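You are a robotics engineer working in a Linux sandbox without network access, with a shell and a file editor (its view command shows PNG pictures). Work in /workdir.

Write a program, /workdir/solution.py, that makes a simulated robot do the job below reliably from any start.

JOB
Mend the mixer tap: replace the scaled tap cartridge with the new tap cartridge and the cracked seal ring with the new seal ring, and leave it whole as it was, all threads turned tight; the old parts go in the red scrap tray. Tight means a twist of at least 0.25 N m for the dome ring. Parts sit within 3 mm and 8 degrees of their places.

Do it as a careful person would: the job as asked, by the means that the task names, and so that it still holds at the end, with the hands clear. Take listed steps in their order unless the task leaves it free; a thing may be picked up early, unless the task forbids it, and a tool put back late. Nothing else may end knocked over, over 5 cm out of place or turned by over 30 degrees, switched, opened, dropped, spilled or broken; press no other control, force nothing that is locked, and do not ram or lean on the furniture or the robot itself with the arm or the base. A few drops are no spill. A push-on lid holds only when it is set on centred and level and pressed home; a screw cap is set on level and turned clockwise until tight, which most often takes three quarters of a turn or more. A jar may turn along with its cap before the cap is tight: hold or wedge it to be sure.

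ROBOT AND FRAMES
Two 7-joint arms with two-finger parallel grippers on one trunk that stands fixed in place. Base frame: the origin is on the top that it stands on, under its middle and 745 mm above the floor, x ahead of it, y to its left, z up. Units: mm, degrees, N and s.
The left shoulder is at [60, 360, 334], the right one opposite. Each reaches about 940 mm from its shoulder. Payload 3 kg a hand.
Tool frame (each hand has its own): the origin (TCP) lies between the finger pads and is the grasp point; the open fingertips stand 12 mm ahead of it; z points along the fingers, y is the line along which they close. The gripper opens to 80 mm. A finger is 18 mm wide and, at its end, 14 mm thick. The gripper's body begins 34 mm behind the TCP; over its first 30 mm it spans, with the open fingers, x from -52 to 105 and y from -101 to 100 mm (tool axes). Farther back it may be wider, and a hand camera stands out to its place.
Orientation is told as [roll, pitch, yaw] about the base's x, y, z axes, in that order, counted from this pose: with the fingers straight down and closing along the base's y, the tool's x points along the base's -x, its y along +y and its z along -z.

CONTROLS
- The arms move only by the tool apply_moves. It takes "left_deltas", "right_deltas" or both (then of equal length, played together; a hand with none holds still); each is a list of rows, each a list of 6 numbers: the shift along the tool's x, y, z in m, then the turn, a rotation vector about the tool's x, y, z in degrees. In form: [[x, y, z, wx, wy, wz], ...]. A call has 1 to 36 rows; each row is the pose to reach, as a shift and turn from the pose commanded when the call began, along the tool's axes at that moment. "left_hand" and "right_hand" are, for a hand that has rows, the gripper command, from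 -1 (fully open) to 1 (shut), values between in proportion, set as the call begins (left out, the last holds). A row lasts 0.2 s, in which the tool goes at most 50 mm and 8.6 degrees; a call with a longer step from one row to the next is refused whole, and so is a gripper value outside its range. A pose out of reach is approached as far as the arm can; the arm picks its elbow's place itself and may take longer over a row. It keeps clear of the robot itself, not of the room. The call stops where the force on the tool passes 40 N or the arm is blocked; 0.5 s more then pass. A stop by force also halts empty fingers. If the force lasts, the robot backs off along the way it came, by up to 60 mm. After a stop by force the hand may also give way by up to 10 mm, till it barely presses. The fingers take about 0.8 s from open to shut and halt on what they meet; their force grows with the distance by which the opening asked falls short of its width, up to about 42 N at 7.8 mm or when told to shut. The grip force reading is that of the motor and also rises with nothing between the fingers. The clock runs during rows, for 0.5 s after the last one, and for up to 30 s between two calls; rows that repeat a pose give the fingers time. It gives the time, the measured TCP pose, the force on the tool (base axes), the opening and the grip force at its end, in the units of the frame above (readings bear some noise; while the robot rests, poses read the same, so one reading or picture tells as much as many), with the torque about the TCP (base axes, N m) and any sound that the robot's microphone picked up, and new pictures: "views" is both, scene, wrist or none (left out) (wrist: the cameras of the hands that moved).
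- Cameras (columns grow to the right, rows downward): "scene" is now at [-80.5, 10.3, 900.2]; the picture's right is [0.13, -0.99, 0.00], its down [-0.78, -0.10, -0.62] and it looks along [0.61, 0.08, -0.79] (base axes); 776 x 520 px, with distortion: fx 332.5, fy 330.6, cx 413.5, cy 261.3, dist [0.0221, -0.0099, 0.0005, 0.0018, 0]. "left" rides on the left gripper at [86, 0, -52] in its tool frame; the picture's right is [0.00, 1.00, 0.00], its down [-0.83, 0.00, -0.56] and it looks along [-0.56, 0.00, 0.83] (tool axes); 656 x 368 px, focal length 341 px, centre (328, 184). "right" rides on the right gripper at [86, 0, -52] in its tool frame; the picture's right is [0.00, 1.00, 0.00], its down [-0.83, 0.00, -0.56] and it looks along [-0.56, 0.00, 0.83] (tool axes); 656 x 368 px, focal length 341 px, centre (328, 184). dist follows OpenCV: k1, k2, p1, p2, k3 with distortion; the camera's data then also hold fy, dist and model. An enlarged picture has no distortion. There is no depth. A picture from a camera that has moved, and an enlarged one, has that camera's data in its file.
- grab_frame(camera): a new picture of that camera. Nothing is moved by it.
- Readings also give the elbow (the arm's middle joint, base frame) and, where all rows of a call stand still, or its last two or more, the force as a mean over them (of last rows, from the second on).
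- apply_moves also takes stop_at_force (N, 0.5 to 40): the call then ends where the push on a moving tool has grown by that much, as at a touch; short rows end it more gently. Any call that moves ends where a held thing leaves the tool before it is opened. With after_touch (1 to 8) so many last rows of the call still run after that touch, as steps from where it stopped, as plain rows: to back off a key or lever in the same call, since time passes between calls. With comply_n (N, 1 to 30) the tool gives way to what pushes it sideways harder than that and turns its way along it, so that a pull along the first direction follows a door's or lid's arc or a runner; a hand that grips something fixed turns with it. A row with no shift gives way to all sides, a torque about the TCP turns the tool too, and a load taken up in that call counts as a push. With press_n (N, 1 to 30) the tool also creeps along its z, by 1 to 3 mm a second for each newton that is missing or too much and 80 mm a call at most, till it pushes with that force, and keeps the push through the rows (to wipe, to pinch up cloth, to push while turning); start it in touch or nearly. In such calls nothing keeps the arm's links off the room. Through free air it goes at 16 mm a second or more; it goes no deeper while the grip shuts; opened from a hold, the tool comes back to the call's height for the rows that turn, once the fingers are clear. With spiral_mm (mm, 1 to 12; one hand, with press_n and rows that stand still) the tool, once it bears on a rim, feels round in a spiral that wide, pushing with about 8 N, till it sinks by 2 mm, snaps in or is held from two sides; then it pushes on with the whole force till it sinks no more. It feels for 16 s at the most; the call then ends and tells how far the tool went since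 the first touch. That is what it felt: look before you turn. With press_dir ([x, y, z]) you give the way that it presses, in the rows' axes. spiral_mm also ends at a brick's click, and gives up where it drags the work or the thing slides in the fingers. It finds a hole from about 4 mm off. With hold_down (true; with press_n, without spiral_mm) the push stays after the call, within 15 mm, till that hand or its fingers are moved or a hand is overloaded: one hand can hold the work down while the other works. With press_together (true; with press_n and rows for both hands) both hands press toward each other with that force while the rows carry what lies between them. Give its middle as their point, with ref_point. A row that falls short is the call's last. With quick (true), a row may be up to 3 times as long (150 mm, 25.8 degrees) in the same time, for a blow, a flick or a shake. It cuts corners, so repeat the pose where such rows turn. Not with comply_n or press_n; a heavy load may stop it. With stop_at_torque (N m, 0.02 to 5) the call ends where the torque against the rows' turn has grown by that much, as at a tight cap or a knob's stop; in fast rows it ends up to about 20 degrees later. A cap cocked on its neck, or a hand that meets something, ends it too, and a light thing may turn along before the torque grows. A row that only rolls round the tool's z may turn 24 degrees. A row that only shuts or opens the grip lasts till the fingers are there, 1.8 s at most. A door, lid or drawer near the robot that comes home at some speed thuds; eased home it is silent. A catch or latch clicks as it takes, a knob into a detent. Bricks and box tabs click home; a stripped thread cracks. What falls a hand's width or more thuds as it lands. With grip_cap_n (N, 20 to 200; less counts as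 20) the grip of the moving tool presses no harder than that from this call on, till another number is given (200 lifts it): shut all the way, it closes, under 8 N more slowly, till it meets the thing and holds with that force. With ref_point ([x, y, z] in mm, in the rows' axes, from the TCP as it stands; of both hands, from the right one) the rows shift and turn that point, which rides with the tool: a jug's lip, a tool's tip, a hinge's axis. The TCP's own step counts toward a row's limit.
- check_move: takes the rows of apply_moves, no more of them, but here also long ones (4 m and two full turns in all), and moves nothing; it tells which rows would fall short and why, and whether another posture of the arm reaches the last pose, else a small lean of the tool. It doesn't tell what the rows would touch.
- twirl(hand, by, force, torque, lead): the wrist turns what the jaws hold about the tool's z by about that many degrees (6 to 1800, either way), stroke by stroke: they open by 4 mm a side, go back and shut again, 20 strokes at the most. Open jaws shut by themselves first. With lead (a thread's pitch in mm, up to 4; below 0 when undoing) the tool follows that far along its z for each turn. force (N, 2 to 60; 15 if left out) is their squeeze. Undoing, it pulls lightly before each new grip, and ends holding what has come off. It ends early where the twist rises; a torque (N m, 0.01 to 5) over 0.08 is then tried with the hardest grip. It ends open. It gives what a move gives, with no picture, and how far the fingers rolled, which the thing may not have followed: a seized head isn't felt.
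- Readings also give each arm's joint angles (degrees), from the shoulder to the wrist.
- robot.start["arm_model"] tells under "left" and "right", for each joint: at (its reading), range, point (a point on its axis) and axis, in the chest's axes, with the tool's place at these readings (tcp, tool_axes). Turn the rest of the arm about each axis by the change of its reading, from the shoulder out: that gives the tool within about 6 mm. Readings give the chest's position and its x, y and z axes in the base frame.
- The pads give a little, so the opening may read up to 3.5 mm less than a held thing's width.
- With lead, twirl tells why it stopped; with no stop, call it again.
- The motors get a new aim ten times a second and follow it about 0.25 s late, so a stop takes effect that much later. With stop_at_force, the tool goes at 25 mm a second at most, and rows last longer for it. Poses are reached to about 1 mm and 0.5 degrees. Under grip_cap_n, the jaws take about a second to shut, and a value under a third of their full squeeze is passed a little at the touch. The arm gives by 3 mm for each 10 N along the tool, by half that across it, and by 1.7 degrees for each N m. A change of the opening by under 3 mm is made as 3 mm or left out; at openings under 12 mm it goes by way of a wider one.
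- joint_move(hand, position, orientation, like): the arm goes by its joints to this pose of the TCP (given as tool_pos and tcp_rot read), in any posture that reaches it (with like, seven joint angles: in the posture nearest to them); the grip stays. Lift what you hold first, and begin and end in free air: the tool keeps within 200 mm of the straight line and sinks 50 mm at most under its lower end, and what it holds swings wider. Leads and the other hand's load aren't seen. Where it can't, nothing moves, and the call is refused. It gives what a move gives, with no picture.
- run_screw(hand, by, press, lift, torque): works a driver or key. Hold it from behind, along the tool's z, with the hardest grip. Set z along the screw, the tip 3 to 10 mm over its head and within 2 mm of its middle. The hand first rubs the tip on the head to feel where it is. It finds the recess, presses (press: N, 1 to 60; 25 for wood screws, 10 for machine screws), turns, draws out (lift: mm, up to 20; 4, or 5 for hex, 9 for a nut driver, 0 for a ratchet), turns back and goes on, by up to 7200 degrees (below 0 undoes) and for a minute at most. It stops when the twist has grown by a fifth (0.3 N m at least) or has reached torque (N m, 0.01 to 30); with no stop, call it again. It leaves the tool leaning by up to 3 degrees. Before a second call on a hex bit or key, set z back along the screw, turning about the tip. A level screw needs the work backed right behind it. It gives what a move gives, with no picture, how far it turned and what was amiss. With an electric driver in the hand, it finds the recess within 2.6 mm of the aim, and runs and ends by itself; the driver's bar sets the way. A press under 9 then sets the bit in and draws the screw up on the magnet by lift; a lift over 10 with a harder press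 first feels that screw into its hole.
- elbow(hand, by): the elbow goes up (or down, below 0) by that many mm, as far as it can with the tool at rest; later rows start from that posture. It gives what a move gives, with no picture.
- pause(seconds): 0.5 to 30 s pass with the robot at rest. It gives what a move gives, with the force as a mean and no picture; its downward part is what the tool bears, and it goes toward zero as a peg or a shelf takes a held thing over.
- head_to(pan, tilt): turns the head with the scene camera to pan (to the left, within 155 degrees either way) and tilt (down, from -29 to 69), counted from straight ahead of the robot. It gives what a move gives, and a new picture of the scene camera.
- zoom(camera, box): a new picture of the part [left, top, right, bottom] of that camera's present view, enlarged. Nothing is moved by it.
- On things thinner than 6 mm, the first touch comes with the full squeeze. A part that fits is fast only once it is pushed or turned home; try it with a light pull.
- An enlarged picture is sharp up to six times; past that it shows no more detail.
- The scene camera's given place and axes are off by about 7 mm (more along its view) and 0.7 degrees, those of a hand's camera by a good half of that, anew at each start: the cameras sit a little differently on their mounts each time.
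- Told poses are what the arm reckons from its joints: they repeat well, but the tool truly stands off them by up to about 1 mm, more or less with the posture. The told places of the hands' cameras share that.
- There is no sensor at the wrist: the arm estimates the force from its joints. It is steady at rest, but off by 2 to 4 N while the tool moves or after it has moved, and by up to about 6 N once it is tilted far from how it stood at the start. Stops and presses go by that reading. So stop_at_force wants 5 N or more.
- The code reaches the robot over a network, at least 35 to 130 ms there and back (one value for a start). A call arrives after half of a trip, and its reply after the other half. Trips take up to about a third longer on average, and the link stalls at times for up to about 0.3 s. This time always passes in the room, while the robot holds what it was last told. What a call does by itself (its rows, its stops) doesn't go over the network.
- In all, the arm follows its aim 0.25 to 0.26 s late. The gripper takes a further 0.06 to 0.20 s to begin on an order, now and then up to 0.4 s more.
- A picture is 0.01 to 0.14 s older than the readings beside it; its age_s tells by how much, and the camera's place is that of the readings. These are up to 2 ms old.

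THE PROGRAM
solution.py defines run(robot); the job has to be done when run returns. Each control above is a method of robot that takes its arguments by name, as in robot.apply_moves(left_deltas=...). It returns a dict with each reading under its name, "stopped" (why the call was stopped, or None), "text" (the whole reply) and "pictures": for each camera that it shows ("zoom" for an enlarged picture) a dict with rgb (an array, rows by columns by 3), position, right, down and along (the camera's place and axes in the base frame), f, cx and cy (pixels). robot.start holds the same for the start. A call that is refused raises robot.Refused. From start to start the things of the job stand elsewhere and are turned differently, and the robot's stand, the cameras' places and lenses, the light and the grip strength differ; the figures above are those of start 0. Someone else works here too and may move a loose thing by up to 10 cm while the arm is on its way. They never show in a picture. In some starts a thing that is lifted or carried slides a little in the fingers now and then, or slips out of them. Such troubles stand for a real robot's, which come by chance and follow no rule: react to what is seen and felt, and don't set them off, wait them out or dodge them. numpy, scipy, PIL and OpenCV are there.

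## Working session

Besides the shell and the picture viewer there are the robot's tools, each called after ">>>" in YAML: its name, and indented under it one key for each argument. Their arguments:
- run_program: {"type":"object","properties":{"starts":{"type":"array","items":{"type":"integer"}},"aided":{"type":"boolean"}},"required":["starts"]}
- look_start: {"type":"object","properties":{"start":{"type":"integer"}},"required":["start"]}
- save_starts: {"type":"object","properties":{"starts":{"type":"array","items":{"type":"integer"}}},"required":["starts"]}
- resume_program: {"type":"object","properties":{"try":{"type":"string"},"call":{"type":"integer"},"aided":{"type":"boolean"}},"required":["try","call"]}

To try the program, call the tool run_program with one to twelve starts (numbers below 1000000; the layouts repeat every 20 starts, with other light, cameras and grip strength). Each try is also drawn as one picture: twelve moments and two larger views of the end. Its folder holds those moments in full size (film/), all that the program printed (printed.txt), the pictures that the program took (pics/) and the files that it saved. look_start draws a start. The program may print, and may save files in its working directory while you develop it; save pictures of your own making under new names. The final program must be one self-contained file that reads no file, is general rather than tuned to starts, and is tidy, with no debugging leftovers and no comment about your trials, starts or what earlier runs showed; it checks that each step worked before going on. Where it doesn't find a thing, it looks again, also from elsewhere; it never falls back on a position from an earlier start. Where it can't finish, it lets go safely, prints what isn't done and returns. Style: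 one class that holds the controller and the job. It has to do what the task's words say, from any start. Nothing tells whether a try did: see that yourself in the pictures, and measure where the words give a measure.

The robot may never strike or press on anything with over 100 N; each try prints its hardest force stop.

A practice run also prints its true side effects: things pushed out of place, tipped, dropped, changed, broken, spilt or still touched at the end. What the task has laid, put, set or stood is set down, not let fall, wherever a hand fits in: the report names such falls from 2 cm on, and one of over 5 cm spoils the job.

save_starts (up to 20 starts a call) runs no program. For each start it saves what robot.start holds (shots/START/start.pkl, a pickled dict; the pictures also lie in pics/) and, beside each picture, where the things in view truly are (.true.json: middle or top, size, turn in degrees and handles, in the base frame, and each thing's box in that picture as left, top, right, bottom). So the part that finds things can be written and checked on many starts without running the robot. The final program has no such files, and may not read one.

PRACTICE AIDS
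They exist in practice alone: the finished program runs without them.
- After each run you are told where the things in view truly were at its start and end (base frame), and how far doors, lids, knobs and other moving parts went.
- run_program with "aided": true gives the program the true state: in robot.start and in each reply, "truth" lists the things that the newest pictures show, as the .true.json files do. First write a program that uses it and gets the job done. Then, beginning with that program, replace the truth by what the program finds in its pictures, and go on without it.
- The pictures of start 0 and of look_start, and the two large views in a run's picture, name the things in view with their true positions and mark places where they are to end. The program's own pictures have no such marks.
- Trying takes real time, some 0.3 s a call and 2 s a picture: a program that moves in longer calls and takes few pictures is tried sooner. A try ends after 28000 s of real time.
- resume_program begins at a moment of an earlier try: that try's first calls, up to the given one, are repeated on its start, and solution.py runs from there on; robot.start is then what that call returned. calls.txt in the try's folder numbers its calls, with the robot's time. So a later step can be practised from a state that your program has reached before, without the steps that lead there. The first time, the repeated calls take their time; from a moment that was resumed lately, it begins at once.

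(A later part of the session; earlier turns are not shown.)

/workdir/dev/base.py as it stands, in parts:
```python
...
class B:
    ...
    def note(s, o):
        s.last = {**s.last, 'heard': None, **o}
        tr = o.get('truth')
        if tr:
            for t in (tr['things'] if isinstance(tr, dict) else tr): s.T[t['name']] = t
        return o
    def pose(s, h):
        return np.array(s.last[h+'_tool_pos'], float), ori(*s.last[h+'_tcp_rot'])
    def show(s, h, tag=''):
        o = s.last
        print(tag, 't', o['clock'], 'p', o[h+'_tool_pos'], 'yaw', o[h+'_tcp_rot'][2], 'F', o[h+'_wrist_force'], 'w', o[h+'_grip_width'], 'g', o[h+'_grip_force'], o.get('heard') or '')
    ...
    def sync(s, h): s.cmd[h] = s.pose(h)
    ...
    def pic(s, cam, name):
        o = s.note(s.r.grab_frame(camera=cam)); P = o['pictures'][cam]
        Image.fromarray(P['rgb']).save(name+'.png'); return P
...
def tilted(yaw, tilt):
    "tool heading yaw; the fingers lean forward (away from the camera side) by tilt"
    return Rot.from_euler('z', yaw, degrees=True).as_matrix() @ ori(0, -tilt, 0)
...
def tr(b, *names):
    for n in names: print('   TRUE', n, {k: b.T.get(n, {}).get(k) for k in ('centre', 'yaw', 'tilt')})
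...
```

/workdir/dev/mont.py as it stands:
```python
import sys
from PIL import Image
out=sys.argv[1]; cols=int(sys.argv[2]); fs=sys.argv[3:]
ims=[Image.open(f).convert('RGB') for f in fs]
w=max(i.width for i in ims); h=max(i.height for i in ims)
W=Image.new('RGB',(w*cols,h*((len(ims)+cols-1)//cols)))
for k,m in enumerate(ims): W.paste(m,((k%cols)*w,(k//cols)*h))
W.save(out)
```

View /workdir/v.png

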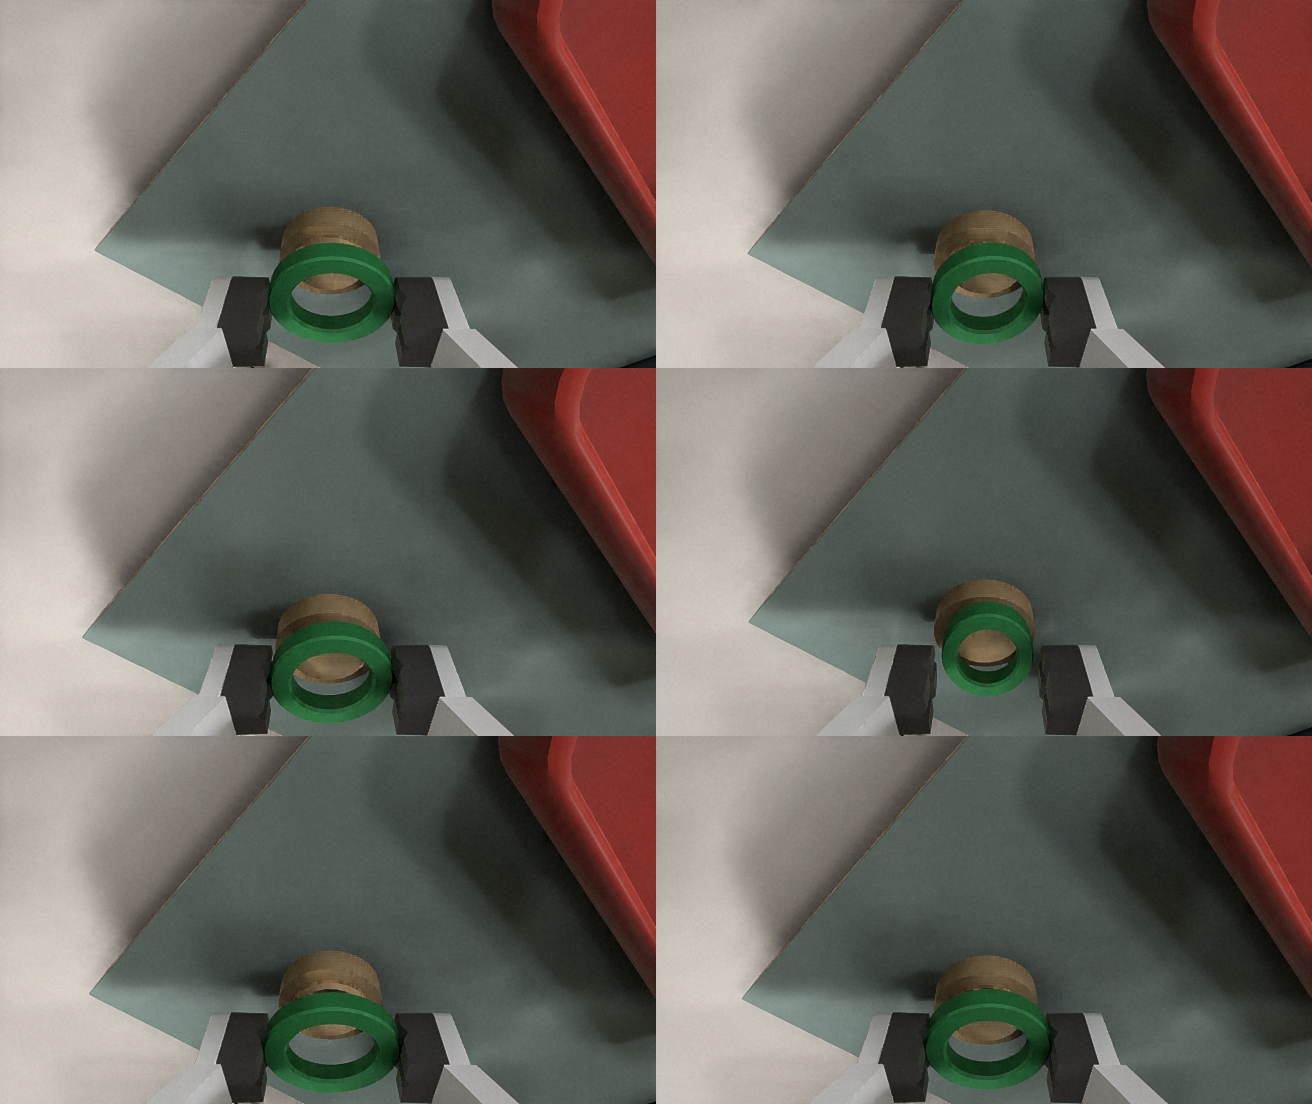

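```bash
cd /workdir && cat > dev/e6.py <<'EOF'
def run(robot):
    b = B(robot); h = 'right'
    S = np.array([541, 201.3, 0.]); A = np.array([431.8, 20.3, 0])
    go = lambda *a, **k: b.go(h, *a, **k)
    def wg(tag):
        print(tag, b.last['clock'], 'z', b.pose(h)[0][2], 'w', b.last[h+'_grip_width'], 'g', b.last[h+'_grip_force'])
    go(S + 30*Z); b.pic(h, 's0'); go(grip=35.4); wg('grip')
    go(S + 45*Z, step=4); wg('up'); go(S + 160*Z, step=15); tr(b, 'seal ring')
    go(A + 160*Z, tilted(135, 0), step=15); b.pic(h, 's1'); tr(b, 'seal ring', 'tap cartridge')
    go(A + 128*Z, step=8); b.show(h); b.pic(h, 's2'); tr(b, 'seal ring')
    go(A + 119*Z, step=2, stop_at_force=12); b.show(h); b.pic(h, 's3'); tr(b, 'seal ring')
    go(A + 109*Z, step=2, stop_at_force=12); b.show(h, 'seal on'); b.pic(h, 's4'); tr(b, 'seal ring')
    go(grip=50); go(A + 170*Z); b.pic(h, 's5'); tr(b, 'seal ring', 'tap cartridge')
    D = np.array([406.6, -118.4, 0])
    go(D + 170*Z, tilted(45, 0), grip=66); go(D + 24*Z, step=20); b.pic(h, 'd0'); go(grip=0); b.show(h, 'dome')
    go(D + 165*Z, step=15); go(A + 165*Z, tilted(225, 0), step=15); b.pic(h, 'd1'); tr(b, 'dome ring')
    go(A + 128*Z, step=8); b.pic(h, 'd2')
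    go(A + 98*Z, step=2, stop_at_force=10); b.show(h, 'down'); b.pic(h, 'd3'); tr(b, 'dome ring', 'seal ring')
EOF
cat dev/base.py dev/e6.py > solution.py
```

```text
(no output)
```

>>> resume_program:
  try: "015_start2"
  call: 102
  aided: true

```text
start 2: the program ran to its end; ended at 201 s after 27 calls; force stops 0; side effects: mixer nut is still touched; picture: runs/017_start2/film.png
truly, at the start (base frame, mm): tap cartridge middle [508.0, 147.0, 46.0], turned 19.0 degrees; seal ring middle [541.0, 202.0, 23.0], turned 45.0 degrees; dome ring middle [431.0, 21.0, 98.0], turned 45.0 degrees; tap lever middle [454.0, -2.0, 131.0], turned 45.0 degrees; red scrap tray top [603.0, 90.0, 16.0], turned 45.0 degrees; tap body middle [450.0, 2.0, 54.0], turned 45.0 degrees; mixer tap board middle [442.0, 11.0, 11.0], turned 45.0 degrees; scrap tray middle [603.0, 90.0, 25.0], turned 45.0 degrees; blue pyjama top middle [350.0, 582.0, 39.0], its own corners (two of the hem, then the upper outer ends) [[538.0, 566.0, 2.0], [334.0, 769.0, 2.0], [316.0, 647.0, 47.0], [410.0, 546.0, 47.0]], the middle of its top edge [420.0, 654.0, 47.0], 43% lying open
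truly, at the end (base frame, mm): tap cartridge middle [432.0, 20.0, 98.0], turned 45.0 degrees; seal ring middle [431.0, 21.0, 99.0], turned 5.0 degrees; dome ring middle [431.0, 21.0, 103.0], turned -136.0 degrees; tap lever middle [329.0, -83.0, 28.0], turned -45.0 degrees; cracked seal ring middle [629.0, 113.0, 19.0], turned -45.0 degrees; tap body middle [450.0, 2.0, 54.0], turned 45.0 degrees; mixer tap board middle [442.0, 10.0, 11.0], turned 45.0 degrees; scrap tray middle [603.0, 90.0, 25.0], turned 45.0 degrees; mixer tap leaflet middle [248.0, 187.0, 133.0], turned 43.0 degrees; blue pyjama top middle [350.0, 582.0, 39.0], its own corners (two of the hem, then the upper outer ends) [[538.0, 566.0, 2.0], [334.0, 769.0, 2.0], [316.0, 647.0, 47.0], [410.0, 546.0, 47.0]], the middle of its top edge [420.0, 654.0, 47.0], 43% lying open
grip 163.9 z 30.0 w 35.8 g 2.6
up 165.3 z 44.7 w 35.4 g 0.8
   TRUE seal ring {'centre': [541.0, 201.0, 151.0], 'yaw': 48.0, 'tilt': 3}
   TRUE seal ring {'centre': [432.0, 20.0, 151.0], 'yaw': 3.0, 'tilt': 2}
   TRUE tap cartridge {'centre': [432.0, 20.0, 98.0], 'yaw': 45.0, 'tilt': 0}
 t 173.0 p [431.3, 20.7, 127.8] yaw 135.1 F [2.3, -0.3, 0.9] w 37.0 g 7.7 
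   TRUE seal ring {'centre': [432.0, 20.0, 120.0], 'yaw': 3.0, 'tilt': 2}
 t 174.9 p [430.9, 20.9, 119.1] yaw 135.0 F [1.7, -0.1, 0.1] w 37.1 g 15.2 
   TRUE seal ring {'centre': [431.0, 20.0, 111.0], 'yaw': 4.0, 'tilt': 14}
   STOP 176.9 stopped in row 5 (right hand): the force on the tool changed by as much as was asked; the 
seal on t 176.9 p [431.3, 21.1, 117.3] yaw 135.1 F [0.6, -0.5, -1.8] w 37.1 g 14.7 
   TRUE seal ring {'centre': [432.0, 20.0, 109.0], 'yaw': 4.0, 'tilt': 14}
   TRUE seal ring {'centre': [432.0, 20.0, 109.0], 'yaw': 4.0, 'tilt': 13}
   TRUE tap cartridge {'centre': [433.0, 19.0, 98.0], 'yaw': 44.0, 'tilt': 0}
dome t 186.8 p [407.0, -118.9, 24.2] yaw 45.0 F [0.6, -1.0, 3.0] w 49.0 g 48.6 
   TRUE dome ring {'centre': [432.0, 18.0, 165.0], 'yaw': -139.0, 'tilt': 1}
   STOP 200.8 stopped in row 15 (right hand): the force on the tool changed by as much as was asked; the
down t 200.8 p [431.1, 21.8, 102.4] yaw -135.1 F [1.2, 3.8, 0.0] w 48.6 g 47.1 
   TRUE dome ring {'centre': [431.0, 21.0, 103.0], 'yaw': -136.0, 'tilt': 0}
   TRUE seal ring {'centre': [431.0, 21.0, 99.0], 'yaw': 5.0, 'tilt': 0}
```

```bash
cd /workdir && R=runs/017_start2; python dev/mont.py v.png 2 $R/s0.png $R/s1.png $R/s2.png $R/s3.png $R/s4.png $R/s5.png $R/d0.png $R/d1.png $R/d2.png $R/d3.png
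```

```text
(no output)
```

View /workdir/v.png

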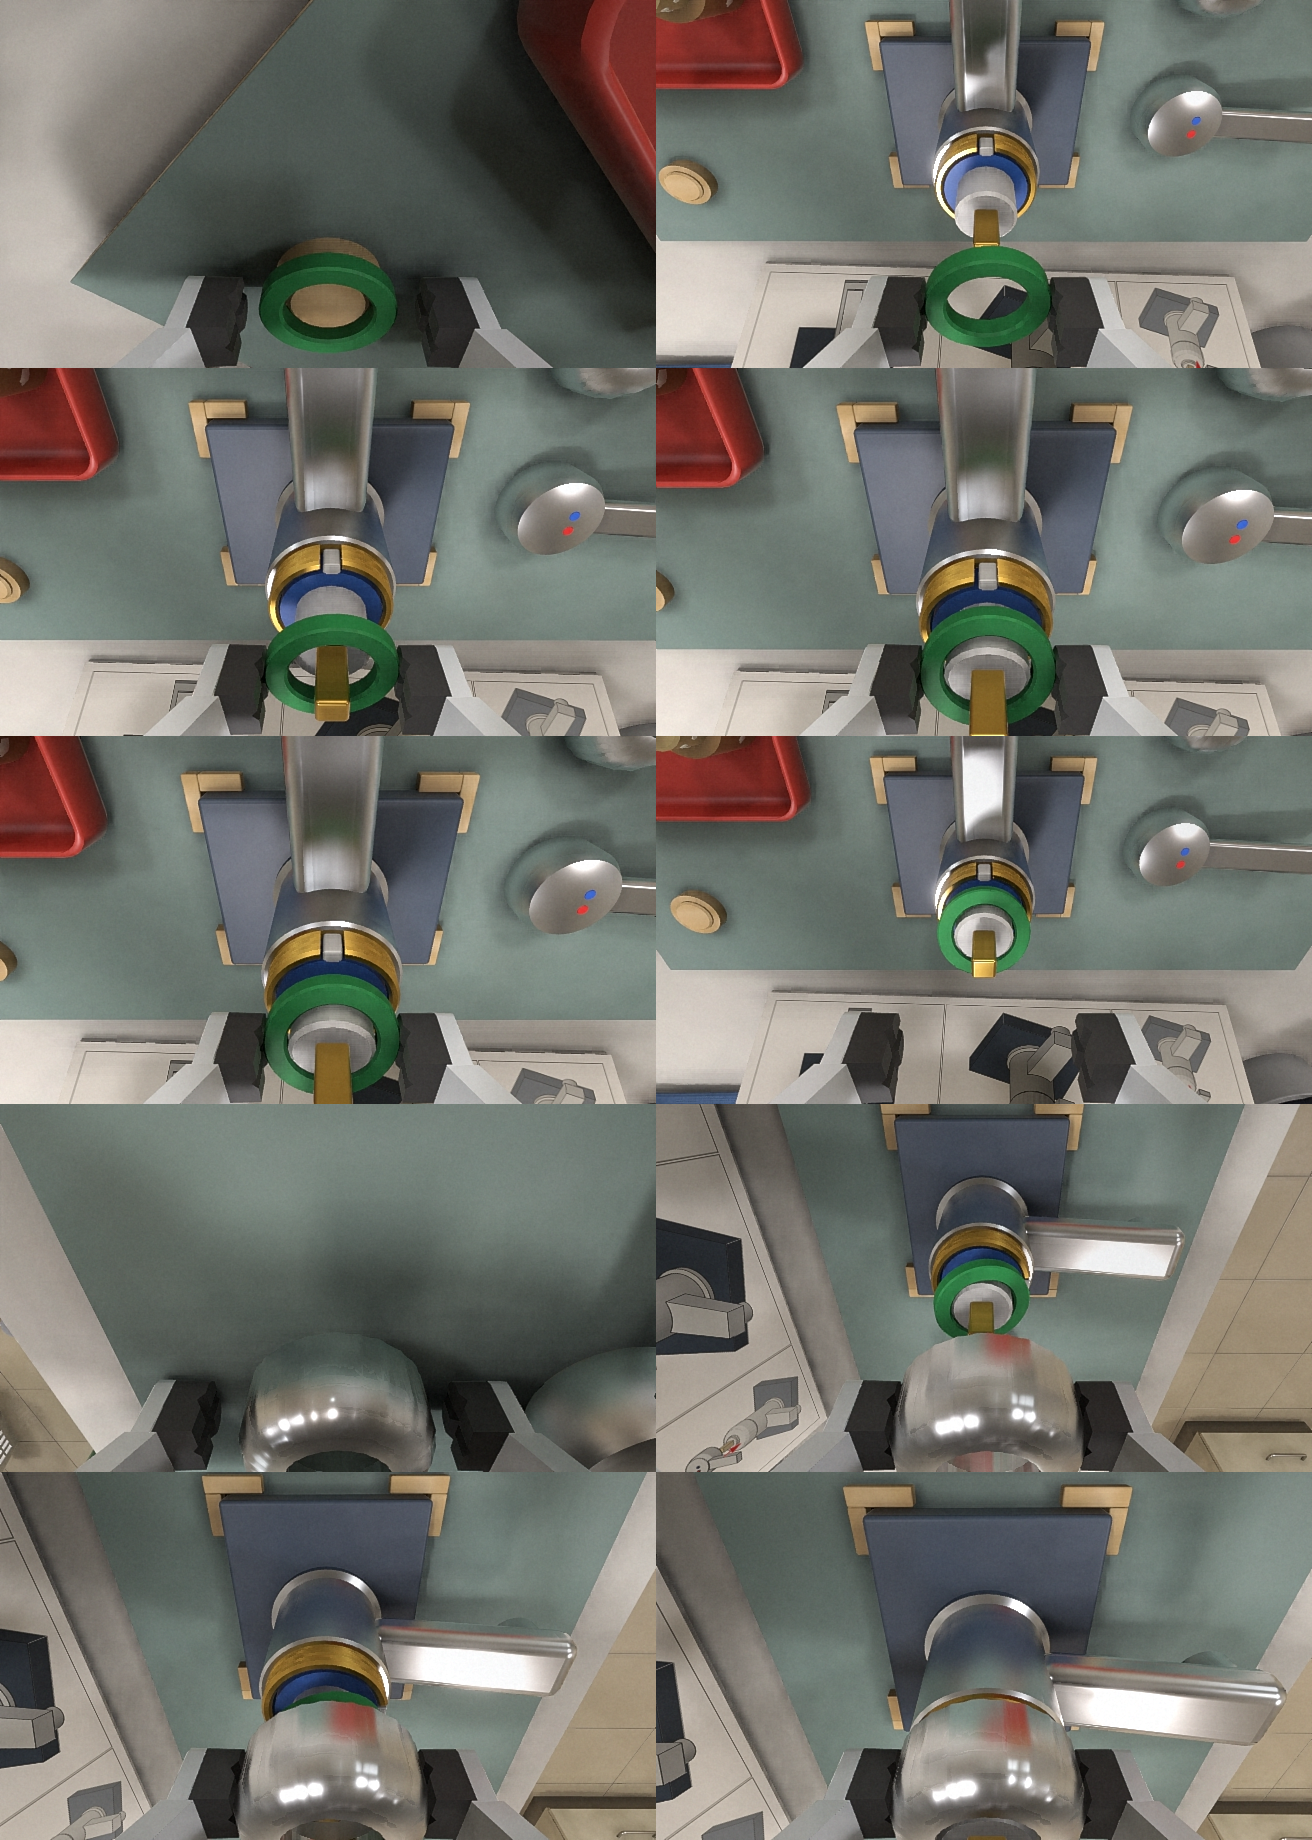

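```bash
cd /workdir && tail -3 runs/017_start2/calls.txt && cat > dev/e7.py <<'EOF'
def run(robot):
    b = B(robot); h = 'right'
    A = np.array([431.3, 20.8, 0])
    go = lambda *a, **k: b.go(h, *a, **k)
    def st(tag):
        o = b.last
        print(tag, o['clock'], 'p', o[h+'_tool_pos'], 'yaw', o[h+'_tcp_rot'][2], 'F', o[h+'_wrist_force'], 'Tz', o[h+'_ft_torque'][2], 'w', o[h+'_grip_width'], o.get('heard') or '', b.T['dome ring']['centre'], b.T['dome ring']['yaw'], b.T['tap body']['yaw'], b.T['mixer tap board']['yaw'])
    def roll(deg, dz=0., per=23., **kw):
        n = int(np.ceil(abs(deg)/per))
        rows = [[0, 0, dz*k/n/1000, 0, 0, deg*k/n] for k in range(1, n+1)]
        o = b.note(robot.apply_moves(right_deltas=rows, views='wrist', **kw))
        if o['stopped']: print('   STOP', o['stopped'][:100])
        b.sync(h); return o
    st('begin')
    for k in range(6):
        o = roll(120, press_n=5, stop_at_torque=0.3); st('cw a')
        if o['stopped']: break
        o = roll(120, press_n=5, stop_at_torque=0.3); st('cw b')
        if o['stopped']: break
        z = b.pose(h)[0][2]
        go(grip=60); roll(-240); go(A + z*Z, tilted(225, 0)); go(grip=0); st('regrip')
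    for k in range(5):
        b.note(robot.pause(seconds=0.5)); st('rest')
        o = roll(2, per=1); st('more')
        if abs(b.last[h+'_ft_torque'][2]) > 0.6: break
    go(grip=60); go(A + 170*Z); b.pic(h, 'e0'); st('end')
EOF
cat dev/base.py dev/e7.py > solution.py
```

```text
127 196.7 s grab_frame
128 200.8 s apply_moves
129 200.9 s grab_frame
```

>>> resume_program:
  try: "017_start2"
  call: 129
  aided: true

```text
start 2: the program ran to its end; ended at 229 s after 20 calls; force stops 0; side effects: none; picture: runs/018_start2/film.png
truly, at the start (base frame, mm): tap cartridge middle [508.0, 147.0, 46.0], turned 19.0 degrees; seal ring middle [541.0, 202.0, 23.0], turned 45.0 degrees; dome ring middle [431.0, 21.0, 98.0], turned 45.0 degrees; tap lever middle [454.0, -2.0, 131.0], turned 45.0 degrees; red scrap tray top [603.0, 90.0, 16.0], turned 45.0 degrees; tap body middle [450.0, 2.0, 54.0], turned 45.0 degrees; mixer tap board middle [442.0, 11.0, 11.0], turned 45.0 degrees; scrap tray middle [603.0, 90.0, 25.0], turned 45.0 degrees; blue pyjama top middle [350.0, 582.0, 39.0], its own corners (two of the hem, then the upper outer ends) [[538.0, 566.0, 2.0], [334.0, 769.0, 2.0], [316.0, 647.0, 47.0], [410.0, 546.0, 47.0]], the middle of its top edge [420.0, 654.0, 47.0], 43% lying open
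truly, at the end (base frame, mm): tap cartridge middle [432.0, 20.0, 98.0], turned 46.0 degrees; seal ring middle [432.0, 20.0, 99.0], turned 5.0 degrees; dome ring middle [432.0, 21.0, 101.0], turned -134.0 degrees; tap lever middle [329.0, -83.0, 28.0], turned -45.0 degrees; scaled tap cartridge middle [580.0, 65.0, 50.0], turned 135.0 degrees; cracked seal ring middle [629.0, 113.0, 19.0], turned -45.0 degrees; tap body middle [450.0, 2.0, 54.0], turned 45.0 degrees; mixer tap board middle [442.0, 10.0, 11.0], turned 45.0 degrees; scrap tray middle [603.0, 90.0, 25.0], turned 45.0 degrees; mixer tap leaflet middle [248.0, 187.0, 133.0], turned 43.0 degrees; blue pyjama top middle [350.0, 582.0, 39.0], its own corners (two of the hem, then the upper outer ends) [[538.0, 566.0, 2.0], [334.0, 769.0, 2.0], [316.0, 647.0, 47.0], [410.0, 546.0, 47.0]], the middle of its top edge [420.0, 654.0, 47.0], 43% lying open
begin 200.6 p [431.2, 22.0, 102.6] yaw -135.0 F [-2.4, 2.9, 8.4] Tz 0.22 w 48.6  [431.0, 21.0, 103.0] -136.0 45.0 45.0
cw a 202.7 p [431.1, 20.6, 102.1] yaw 105.1 F [-0.7, 3.4, 1.1] Tz -0.01 w 48.6  [431.0, 21.0, 102.0] 104.0 45.0 45.0
cw b 205.7 p [430.1, 21.5, 101.7] yaw -14.8 F [-4.7, 2.7, 3.9] Tz 0.16 w 48.6  [432.0, 21.0, 102.0] -16.0 45.0 45.0
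regrip 212.4 p [431.0, 21.4, 100.9] yaw -135.1 F [0.7, 2.9, -0.8] Tz -0.05 w 49.1  [432.0, 21.0, 102.0] -16.0 45.0 45.0
   STOP stopped in row 6 (right hand): the torque grew by the amount asked; the commanded pose is now the me
cw a 215.8 p [431.0, 20.9, 100.4] yaw 117.0 F [0.1, 0.4, 1.1] Tz 0.08 w 49.1  [432.0, 21.0, 101.0] -124.0 45.0 45.0
rest 216.9 p [431.0, 20.9, 100.5] yaw 117.0 F [0.3, 0.0, 0.7] Tz 0.06 w 49.1  [432.0, 21.0, 101.0] -124.0 45.0 45.0
more 217.9 p [431.0, 20.9, 100.4] yaw 115.1 F [-0.8, 0.3, -0.4] Tz 0.07 w 49.1  [432.0, 21.0, 101.0] -126.0 45.0 45.0
rest 219.1 p [431.0, 20.9, 100.4] yaw 115.1 F [-0.7, 0.3, -0.4] Tz 0.09 w 49.1  [432.0, 21.0, 101.0] -126.0 45.0 45.0
more 220.1 p [431.0, 20.9, 100.4] yaw 113.0 F [0.9, 0.4, 0.0] Tz 0.14 w 49.1  [432.0, 21.0, 101.0] -128.0 45.0 45.0
rest 221.2 p [431.0, 20.9, 100.4] yaw 113.0 F [1.0, 0.5, -0.1] Tz 0.13 w 49.1  [432.0, 21.0, 101.0] -128.0 45.0 45.0
more 222.3 p [430.9, 20.9, 100.4] yaw 110.9 F [0.3, 0.3, 0.0] Tz 0.18 w 49.1  [432.0, 21.0, 101.0] -130.0 45.0 45.0
rest 223.4 p [431.0, 20.9, 100.6] yaw 110.9 F [0.4, 0.4, -0.1] Tz 0.18 w 49.1  [432.0, 21.0, 101.0] -130.0 45.0 45.0
more 224.4 p [431.0, 20.9, 100.6] yaw 109.1 F [0.6, 1.2, 0.1] Tz 0.01 w 49.1  [432.0, 21.0, 101.0] -132.0 45.0 45.0
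rest 225.5 p [431.0, 20.9, 100.6] yaw 109.1 F [0.6, 1.3, 0.0] Tz 0.0 w 49.1  [432.0, 21.0, 101.0] -132.0 45.0 45.0
more 226.5 p [431.0, 20.9, 100.6] yaw 106.9 F [0.4, 1.7, 0.4] Tz 0.15 w 49.1  [432.0, 21.0, 101.0] -134.0 45.0 45.0
end 228.6 p [430.9, 20.3, 170.5] yaw 106.9 F [0.3, 0.1, -2.3] Tz 0.06 w 60.2  [432.0, 21.0, 101.0] -134.0 45.0 45.0
```

```bash
cd /workdir && cat > dev/e7.py <<'EOF'
def run(robot):
    b = B(robot); h = 'right'
    A = np.array([431.3, 20.8, 0])
    go = lambda *a, **k: b.go(h, *a, **k)
    def st(tag):
        o = b.last
        print(tag, o['clock'], 'p', o[h+'_tool_pos'], 'yaw', o[h+'_tcp_rot'][2], 'F', o[h+'_wrist_force'], 'Tz', o[h+'_ft_torque'][2], 'w', o[h+'_grip_width'], o.get('heard') or '', b.T['dome ring']['centre'][2], b.T['dome ring']['yaw'], b.T['tap body']['yaw'], b.T['mixer tap board']['yaw'])
    def roll(deg, dz=0., per=23., **kw):
        n = int(np.ceil(abs(deg)/per))
        rows = [[0, 0, dz*k/n/1000, 0, 0, deg*k/n] for k in range(1, n+1)]
        o = b.note(robot.apply_moves(right_deltas=rows, views='wrist', **kw))
        if o['stopped']: print('   STOP', o['stopped'][:100])
        b.sync(h); return o
    st('begin')
    for k in range(6):
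        o = roll(240, dz=1.0, per=15, stop_at_torque=0.55); st('cw a')
        if o['stopped']: break
        z = b.pose(h)[0][2]
        go(grip=60); roll(-240); go(A + z*Z, tilted(225, 0)); go(grip=0); st('regrip')
    for k in range(8):
        o = roll(3, per=1); st('more')
        if abs(b.last[h+'_ft_torque'][2]) > 1.0: break
    go(grip=60); go(A + 170*Z); b.pic(h, 'e0'); st('end')
EOF
cat dev/base.py dev/e7.py > solution.py
```

```text
(no output)
```

>>> resume_program:
  try: "017_start2"
  call: 129
  aided: true

```text
start 2: the program ran to its end; ended at 257 s after 32 calls; force stops 0; side effects: none; picture: runs/019_start2/film.png
truly, at the start (base frame, mm): tap cartridge middle [508.0, 147.0, 46.0], turned 19.0 degrees; seal ring middle [541.0, 202.0, 23.0], turned 45.0 degrees; dome ring middle [431.0, 21.0, 98.0], turned 45.0 degrees; tap lever middle [454.0, -2.0, 131.0], turned 45.0 degrees; red scrap tray top [603.0, 90.0, 16.0], turned 45.0 degrees; tap body middle [450.0, 2.0, 54.0], turned 45.0 degrees; mixer tap board middle [442.0, 11.0, 11.0], turned 45.0 degrees; scrap tray middle [603.0, 90.0, 25.0], turned 45.0 degrees; blue pyjama top middle [350.0, 582.0, 39.0], its own corners (two of the hem, then the upper outer ends) [[538.0, 566.0, 2.0], [334.0, 769.0, 2.0], [316.0, 647.0, 47.0], [410.0, 546.0, 47.0]], the middle of its top edge [420.0, 654.0, 47.0], 43% lying open
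truly, at the end (base frame, mm): tap cartridge middle [433.0, 19.0, 98.0], turned 48.0 degrees; dome ring middle [432.0, 20.0, 98.0], turned -161.0 degrees; tap lever middle [329.0, -83.0, 28.0], turned -45.0 degrees; scaled tap cartridge middle [580.0, 65.0, 50.0], turned 135.0 degrees; cracked seal ring middle [629.0, 113.0, 19.0], turned -45.0 degrees; red scrap tray top [604.0, 89.0, 16.0], turned 45.0 degrees; tap body middle [450.0, 1.0, 54.0], turned 45.0 degrees; mixer tap board middle [442.0, 10.0, 11.0], turned 45.0 degrees; scrap tray middle [604.0, 89.0, 25.0], turned 45.0 degrees; mixer tap leaflet middle [248.0, 187.0, 133.0], turned 43.0 degrees; blue pyjama top middle [350.0, 582.0, 39.0], its own corners (two of the hem, then the upper outer ends) [[538.0, 566.0, 2.0], [334.0, 769.0, 2.0], [316.0, 647.0, 47.0], [410.0, 546.0, 47.0]], the middle of its top edge [420.0, 654.0, 47.0], 43% lying open
begin 200.6 p [431.5, 22.1, 102.5] yaw -135.0 F [-2.4, 2.9, 8.4] Tz 0.22 w 48.6  103.0 -136.0 45.0 45.0
cw a 204.4 p [430.1, 21.5, 101.5] yaw -15.0 F [-6.8, 1.5, 9.8] Tz 0.08 w 48.6  102.0 -16.0 45.0 45.0
regrip 211.1 p [430.5, 21.4, 100.9] yaw -135.3 F [-0.4, 3.2, -1.0] Tz 0.11 w 49.3  102.0 -16.0 45.0 45.0
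cw a 214.9 p [431.3, 21.2, 99.7] yaw -16.0 F [-1.9, 2.5, 0.1] Tz 0.1 w 49.3  101.0 103.0 45.0 45.0
regrip 221.5 p [430.7, 20.9, 100.0] yaw -135.4 F [1.9, -0.6, 0.3] Tz 0.18 w 49.3  101.0 103.0 45.0 45.0
cw a 225.3 p [431.4, 21.0, 98.8] yaw -15.8 F [-2.3, -1.1, 1.3] Tz 0.09 w 49.3  100.0 -137.0 45.0 45.0
regrip 231.6 p [431.1, 21.2, 98.6] yaw -135.7 F [-0.8, 3.3, -0.5] Tz 0.15 w 48.6  100.0 -137.0 45.0 45.0
cw a 235.4 p [430.9, 21.0, 97.6] yaw -16.0 F [-2.6, 2.4, -0.7] Tz 0.15 w 48.6  99.0 -17.0 45.0 45.0
regrip 242.2 p [430.8, 21.1, 97.7] yaw -135.4 F [0.4, 4.4, -0.4] Tz 0.26 w 49.0  99.0 -17.0 45.0 45.0
   STOP stopped in row 12 (right hand): the torque grew by the amount asked; the commanded pose is now the m
cw a 245.3 p [431.0, 21.0, 97.4] yaw 60.6 F [2.0, 5.5, -2.7] Tz 0.0 w 49.3  98.0 -160.0 45.0 45.0
more 246.5 p [430.9, 21.1, 97.4] yaw 59.6 F [1.4, 1.2, -2.0] Tz 0.96 w 49.1  98.0 -160.0 45.0 45.0
more 247.7 p [430.9, 21.0, 97.5] yaw 56.5 F [1.5, -0.7, -2.1] Tz 0.8 w 49.3  98.0 -161.0 45.0 45.0
more 249.0 p [431.0, 21.1, 97.5] yaw 53.5 F [0.7, -0.7, -1.2] Tz 0.6 w 49.3  98.0 -161.0 45.0 45.0
more 250.2 p [431.0, 21.1, 97.5] yaw 50.2 F [0.2, -0.9, -0.8] Tz 0.42 w 49.3  98.0 -161.0 45.0 45.0
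more 251.5 p [430.9, 21.0, 97.5] yaw 47.1 F [1.0, -0.7, -1.2] Tz 0.42 w 49.0  98.0 -161.0 45.0 45.0
more 252.7 p [430.9, 21.0, 97.5] yaw 44.0 F [1.4, 0.4, -0.7] Tz 0.54 w 48.8  98.0 -161.0 45.0 45.0
more 253.9 p [430.9, 21.0, 97.5] yaw 41.9 F [2.7, -0.7, 0.3] Tz 0.72 w 48.6  98.0 -161.0 45.0 45.0
more 255.2 p [431.0, 21.1, 97.5] yaw 38.9 F [2.8, 0.3, -0.3] Tz 0.99 w 49.0  98.0 -161.0 45.0 45.0
end 257.2 p [430.8, 20.1, 169.8] yaw 37.2 F [1.2, -2.7, 0.0] Tz 0.01 w 59.8  98.0 -161.0 45.0 45.0
```

```bash
cd /workdir && tail -2 runs/019_start2/calls.txt; cat > dev/e8.py <<'EOF'
def run(robot):
    b = B(robot); h = 'right'
    A = np.array([432.2, 19.8, 0]); L = np.array([351.3, -60.3, 0])
    go = lambda *a, **k: b.go(h, *a, **k)
    def st(tag):
        o = b.last
        print(tag, o['clock'], 'p', o[h+'_tool_pos'], 'yaw', o[h+'_tcp_rot'][2], 'F', o[h+'_wrist_force'], 'w', o[h+'_grip_width'], o.get('heard') or '', b.T['tap lever']['centre'], b.T['tap lever']['yaw'], b.T['tap lever']['tilt'])
    go(A + 170*Z, tilted(135, 0), grip=70); b.pic(h, 'l0')
    go(L + 170*Z, tilted(45, 0)); b.pic(h, 'l1'); go(L + 24.5*Z, step=20); b.pic(h, 'l2'); go(grip=0, views='wrist'); st('grip')
    go(L + 165*Z, step=15); go(A + 165*Z, tilted(135, 0), step=15); b.pic(h, 'l3'); st('over')
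    go(A + 148*Z, step=8); b.pic(h, 'l4'); st('near')
    go(A + 120*Z, step=2, stop_at_force=12, views='wrist'); st('touch')
    for k in range(8):
        p = b.cmd[h][0]
        go(p - 2*Z, step=1, hold=2, views='wrist'); st('push')
        if b.last[h+'_wrist_force'][2] > 32: break
    go(b.pose(h)[0], hold=1, views='wrist'); st('relax')
    go(b.cmd[h][0] + 2.5*Z, step=1, hold=2, views='wrist'); st('pull')
    go(b.cmd[h][0] - 2.5*Z, step=1, hold=2, views='wrist'); st('back')
    go(grip=70); go(A + 190*Z); b.pic(h, 'l5'); st('end')
EOF
cat dev/base.py dev/e8.py > solution.py
```

```text
160 257.2 s apply_moves
161 257.3 s grab_frame
```

>>> resume_program:
  try: "019_start2"
  call: 161
  aided: true

```text
start 2: the program ran to its end; ended at 296 s after 27 calls; force stops 1, the hardest at 40 N; side effects: none; picture: runs/020_start2/film.png
truly, at the start (base frame, mm): tap cartridge middle [508.0, 147.0, 46.0], turned 19.0 degrees; seal ring middle [541.0, 202.0, 23.0], turned 45.0 degrees; dome ring middle [431.0, 21.0, 98.0], turned 45.0 degrees; tap lever middle [454.0, -2.0, 131.0], turned 45.0 degrees; red scrap tray top [603.0, 90.0, 16.0], turned 45.0 degrees; tap body middle [450.0, 2.0, 54.0], turned 45.0 degrees; mixer tap board middle [442.0, 11.0, 11.0], turned 45.0 degrees; scrap tray middle [603.0, 90.0, 25.0], turned 45.0 degrees; blue pyjama top middle [350.0, 582.0, 39.0], its own corners (two of the hem, then the upper outer ends) [[538.0, 566.0, 2.0], [334.0, 769.0, 2.0], [316.0, 647.0, 47.0], [410.0, 546.0, 47.0]], the middle of its top edge [420.0, 654.0, 47.0], 43% lying open
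truly, at the end (base frame, mm): dome ring middle [432.0, 20.0, 98.0], turned -161.0 degrees; tap lever middle [455.0, -3.0, 132.0], turned 45.0 degrees; scaled tap cartridge middle [580.0, 65.0, 50.0], turned 135.0 degrees; cracked seal ring middle [629.0, 113.0, 19.0], turned -45.0 degrees; tap body middle [451.0, 1.0, 54.0], turned 45.0 degrees; mixer tap board middle [442.0, 10.0, 11.0], turned 45.0 degrees; scrap tray middle [604.0, 89.0, 25.0], turned 45.0 degrees; mixer tap leaflet middle [248.0, 187.0, 133.0], turned 43.0 degrees; blue pyjama top middle [350.0, 582.0, 39.0], its own corners (two of the hem, then the upper outer ends) [[538.0, 566.0, 2.0], [334.0, 769.0, 2.0], [316.0, 647.0, 47.0], [410.0, 546.0, 47.0]], the middle of its top edge [420.0, 654.0, 47.0], 43% lying open
   STOP 266.7 stopped in row 8 (right hand): the force on the tool passed its limit at 40 N (the reading
grip 268.7 p [351.8, -60.1, 24.4] yaw 45.1 F [1.2, 0.8, -0.9] w 44.6  [329.0, -83.0, 28.0] -45.0 0
over 274.4 p [432.0, 20.6, 164.1] yaw 134.8 F [0.0, -0.8, -0.4] w 44.5  [455.0, -3.0, 168.0] 44.0 0
near 275.9 p [432.2, 20.6, 147.4] yaw 135.2 F [2.1, -1.1, -1.4] w 44.5  [456.0, -3.0, 151.0] 45.0 0
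   STOP 278.1 stopped in row 6 (right hand): the force on the tool changed by as much as was asked; the 
touch 278.1 p [431.7, 20.3, 141.7] yaw 135.2 F [1.3, -0.8, 0.1] w 44.5  [455.0, -3.0, 145.0] 45.0 0
push 279.5 p [431.7, 20.3, 141.7] yaw 135.2 F [0.2, -2.2, 4.7] w 44.5  [455.0, -3.0, 145.0] 45.0 0
push 281.0 p [431.6, 20.3, 141.6] yaw 135.2 F [-0.6, -3.1, 6.8] w 44.5  [455.0, -3.0, 145.0] 45.0 0
push 282.4 p [431.7, 20.4, 136.0] yaw 135.2 F [-0.1, 0.4, -1.4] w 44.5  [455.0, -3.0, 139.0] 45.0 0
push 283.9 p [431.6, 20.4, 133.8] yaw 135.2 F [2.8, 0.6, -2.1] w 44.5  [455.0, -3.0, 137.0] 45.0 0
push 285.3 p [431.4, 20.3, 132.0] yaw 135.2 F [1.8, 1.6, -1.2] w 44.5  [455.0, -3.0, 135.0] 45.0 0
push 286.7 p [431.3, 20.7, 130.0] yaw 135.2 F [2.7, 0.9, -0.4] w 44.5  [455.0, -3.0, 133.0] 45.0 0
push 288.2 p [431.5, 20.4, 128.8] yaw 135.2 F [-0.2, 2.7, 1.7] w 44.3  [455.0, -3.0, 132.0] 45.0 0
push 289.6 p [431.5, 20.4, 128.8] yaw 135.2 F [-1.4, 1.5, 5.5] w 44.3  [455.0, -3.0, 132.0] 45.0 0
relax 290.6 p [431.4, 20.5, 128.8] yaw 135.2 F [0.7, 0.4, 1.8] w 44.3  [455.0, -3.0, 132.0] 45.0 0
pull 292.3 p [431.5, 19.9, 131.3] yaw 135.2 F [-0.1, 2.4, 0.7] w 44.3  [455.0, -4.0, 134.0] 45.0 0
back 293.9 p [431.4, 20.5, 129.8] yaw 135.2 F [-1.4, 1.5, 0.1] w 44.3  [455.0, -3.0, 133.0] 45.0 0
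end 296.1 p [433.2, 19.3, 190.9] yaw 135.2 F [-0.2, -0.2, -0.5] w 70.2  [455.0, -3.0, 132.0] 45.0 0
```

```bash
cd /workdir && R=runs/020_start2; python dev/mont.py v.png 2 $R/l0.png $R/l1.png $R/l2.png $R/l3.png $R/l4.png $R/l5.png; sed -n 160,190p $R/calls.txt
```

```text
160 257.2 s apply_moves
161 257.3 s grab_frame
162 260.6 s apply_moves
163 260.7 s grab_frame
164 263.9 s apply_moves
165 264.0 s grab_frame
166 266.7 s apply_moves
167 266.8 s grab_frame
168 268.7 s apply_moves
169 271.4 s apply_moves
170 274.4 s apply_moves
171 274.5 s grab_frame
172 275.9 s apply_moves
173 276.0 s grab_frame
174 278.1 s apply_moves
175 279.5 s apply_moves
176 281.0 s apply_moves
177 282.4 s apply_moves
178 283.9 s apply_moves
179 285.3 s apply_moves
180 286.7 s apply_moves
181 288.2 s apply_moves
182 289.6 s apply_moves
183 290.6 s apply_moves
184 292.3 s apply_moves
185 293.9 s apply_moves
186 295.1 s apply_moves
187 296.1 s apply_moves
188 296.2 s grab_frame
```

View /workdir/v.png

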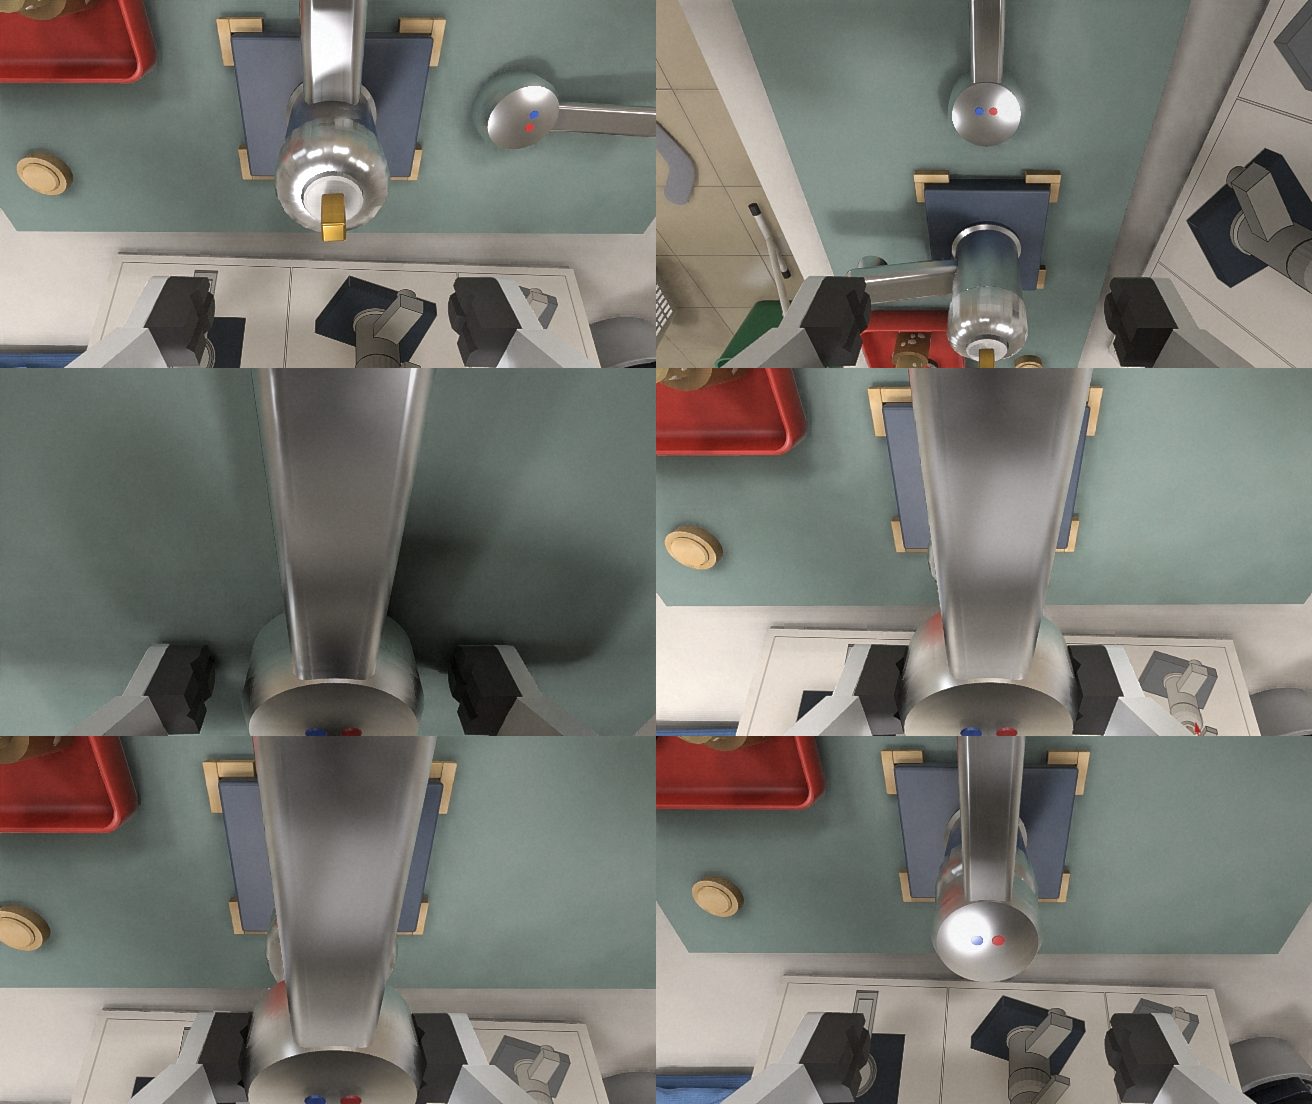

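```bash
cd /workdir && cat > dev/e9.py <<'EOF'
def run(robot):
    b = B(robot); h = 'right'
    go = lambda *a, **k: b.go(h, *a, **k)
    def st(tag):
        o = b.last
        print(tag, o['clock'], 'p', o[h+'_tool_pos'], 'F', o[h+'_wrist_force'], 'w', o[h+'_grip_width'], o.get('heard') or '', b.T['tap lever']['centre'], b.T['tap lever']['yaw'], b.T['tap lever']['tilt'])
    st('begin')
    n = 0
    for k in range(12):
        go(b.cmd[h][0] - 1.0*Z, step=1, hold=1, views='wrist'); st('push'); n += 1
        if b.last[h+'_wrist_force'][2] > 33: break
    go(b.cmd[h][0] + (n+3)*Z, step=2, hold=2, views='wrist'); st('relax')
    for k in range(3):
        go(b.cmd[h][0] + 1*Z, step=1, hold=2, views='wrist'); st('pull')
    go(b.cmd[h][0] - 3*Z, step=1, hold=2, views='wrist'); st('back')
    go(grip=70); go(b.cmd[h][0] + 60*Z); b.pic(h, 'l5'); st('end')
EOF
cat dev/base.py dev/e9.py > solution.py
```

```text
(no output)
```

>>> resume_program:
  try: "020_start2"
  call: 182
  aided: true

```text
start 2: the program ran to its end; ended at 312 s after 20 calls; force stops 5, the hardest at 50 N; side effects: none; picture: runs/021_start2/film.png
truly, at the start (base frame, mm): tap cartridge middle [508.0, 147.0, 46.0], turned 19.0 degrees; seal ring middle [541.0, 202.0, 23.0], turned 45.0 degrees; dome ring middle [431.0, 21.0, 98.0], turned 45.0 degrees; tap lever middle [454.0, -2.0, 131.0], turned 45.0 degrees; red scrap tray top [603.0, 90.0, 16.0], turned 45.0 degrees; tap body middle [450.0, 2.0, 54.0], turned 45.0 degrees; mixer tap board middle [442.0, 11.0, 11.0], turned 45.0 degrees; scrap tray middle [603.0, 90.0, 25.0], turned 45.0 degrees; blue pyjama top middle [350.0, 582.0, 39.0], its own corners (two of the hem, then the upper outer ends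) [[538.0, 566.0, 2.0], [334.0, 769.0, 2.0], [316.0, 647.0, 47.0], [410.0, 546.0, 47.0]], the middle of its top edge [420.0, 654.0, 47.0], 43% lying open
truly, at the end (base frame, mm): tap cartridge middle [460.0, 32.0, 98.0], turned 48.0 degrees; dome ring middle [458.0, 34.0, 98.0], turned -161.0 degrees; tap lever middle [347.0, -54.0, 28.0], turned -63.0 degrees; scaled tap cartridge middle [606.0, 77.0, 50.0], turned 135.0 degrees; cracked seal ring middle [655.0, 126.0, 19.0], turned -45.0 degrees; red scrap tray top [630.0, 102.0, 16.0], turned 45.0 degrees; tap body middle [477.0, 15.0, 54.0], turned 45.0 degrees; mixer tap board middle [468.0, 23.0, 11.0], turned 45.0 degrees; mixer tap leaflet middle [248.0, 187.0, 133.0], turned 43.0 degrees; scrap tray middle [630.0, 102.0, 25.0], turned 45.0 degrees; blue pyjama top middle [350.0, 582.0, 39.0], its own corners (two of the hem, then the upper outer ends) [[538.0, 566.0, 2.0], [334.0, 769.0, 2.0], [316.0, 647.0, 47.0], [410.0, 546.0, 47.0]], the middle of its top edge [420.0, 654.0, 47.0], 43% lying open
begin 287.5 p [406.9, -9.5, 94.7] F [-2.7, -5.0, 7.8] w 0.0  [322.0, -66.0, 28.0] -63.0 0
push 288.5 p [406.9, -9.5, 94.6] F [-3.8, -6.1, 10.3] w 0.0  [322.0, -66.0, 28.0] -63.0 0
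push 289.6 p [406.9, -9.4, 94.5] F [-4.6, -7.0, 12.9] w 0.0  [322.0, -66.0, 28.0] -63.0 0
push 290.6 p [407.0, -9.4, 94.5] F [-5.2, -7.8, 15.3] w 0.0  [322.0, -66.0, 28.0] -63.0 0
push 291.7 p [407.0, -9.4, 94.4] F [-5.9, -8.6, 17.8] w 0.0  [322.0, -66.0, 28.0] -63.0 0
push 292.7 p [407.0, -9.3, 94.3] F [-6.7, -9.2, 20.2] w 0.0  [322.0, -66.0, 28.0] -63.0 0
push 293.7 p [407.0, -9.3, 94.3] F [-7.4, -10.0, 22.6] w 0.0  [322.0, -66.0, 28.0] -63.0 0
push 294.8 p [407.1, -9.3, 94.2] F [-8.3, -10.9, 25.2] w 0.0  [322.0, -66.0, 28.0] -63.0 0
push 295.8 p [407.0, -9.2, 94.1] F [-9.4, -12.0, 27.5] w 0.0  [322.0, -66.0, 28.0] -63.0 0
push 296.8 p [407.0, -9.2, 94.1] F [-7.6, -11.3, 29.1] w 0.0  [322.0, -66.0, 28.0] -63.0 0
push 297.8 p [407.0, -9.2, 94.0] F [-8.4, -12.4, 31.4] w 0.0  [322.0, -66.0, 28.0] -63.0 0
   STOP 299.0 stopped in row 2 (right hand): the force on the tool passed its limit at 40 N (the reading
push 299.0 p [406.5, -9.3, 93.6] F [-2.5, -2.7, 3.3] w 0.0  [322.0, -66.0, 28.0] -63.0 0
push 300.3 p [406.5, -9.3, 93.6] F [-3.8, -3.9, 6.4] w 0.0  [322.0, -66.0, 28.0] -63.0 0
relax 303.0 p [407.0, -9.6, 105.9] F [-0.1, -1.3, -2.3] w 0.0  [322.0, -66.0, 28.0] -63.0 0
pull 304.4 p [407.0, -10.1, 107.7] F [-0.2, -0.7, -2.6] w 0.0  [322.0, -66.0, 28.0] -63.0 0
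pull 305.8 p [406.9, -9.5, 108.7] F [-1.0, -1.3, -3.1] w 0.0  [322.0, -66.0, 28.0] -63.0 0
pull 307.2 p [407.0, -9.5, 109.6] F [-2.4, -0.5, -3.4] w 0.0  [322.0, -66.0, 28.0] -63.0 0
back 309.1 p [407.1, -9.4, 109.3] F [-3.4, -1.4, 2.3] w 0.0  [322.0, -66.0, 28.0] -63.0 0
end 311.9 p [407.5, -9.4, 167.3] F [0.0, 0.0, -1.4] w 69.4  [347.0, -54.0, 28.0] -63.0 0
```

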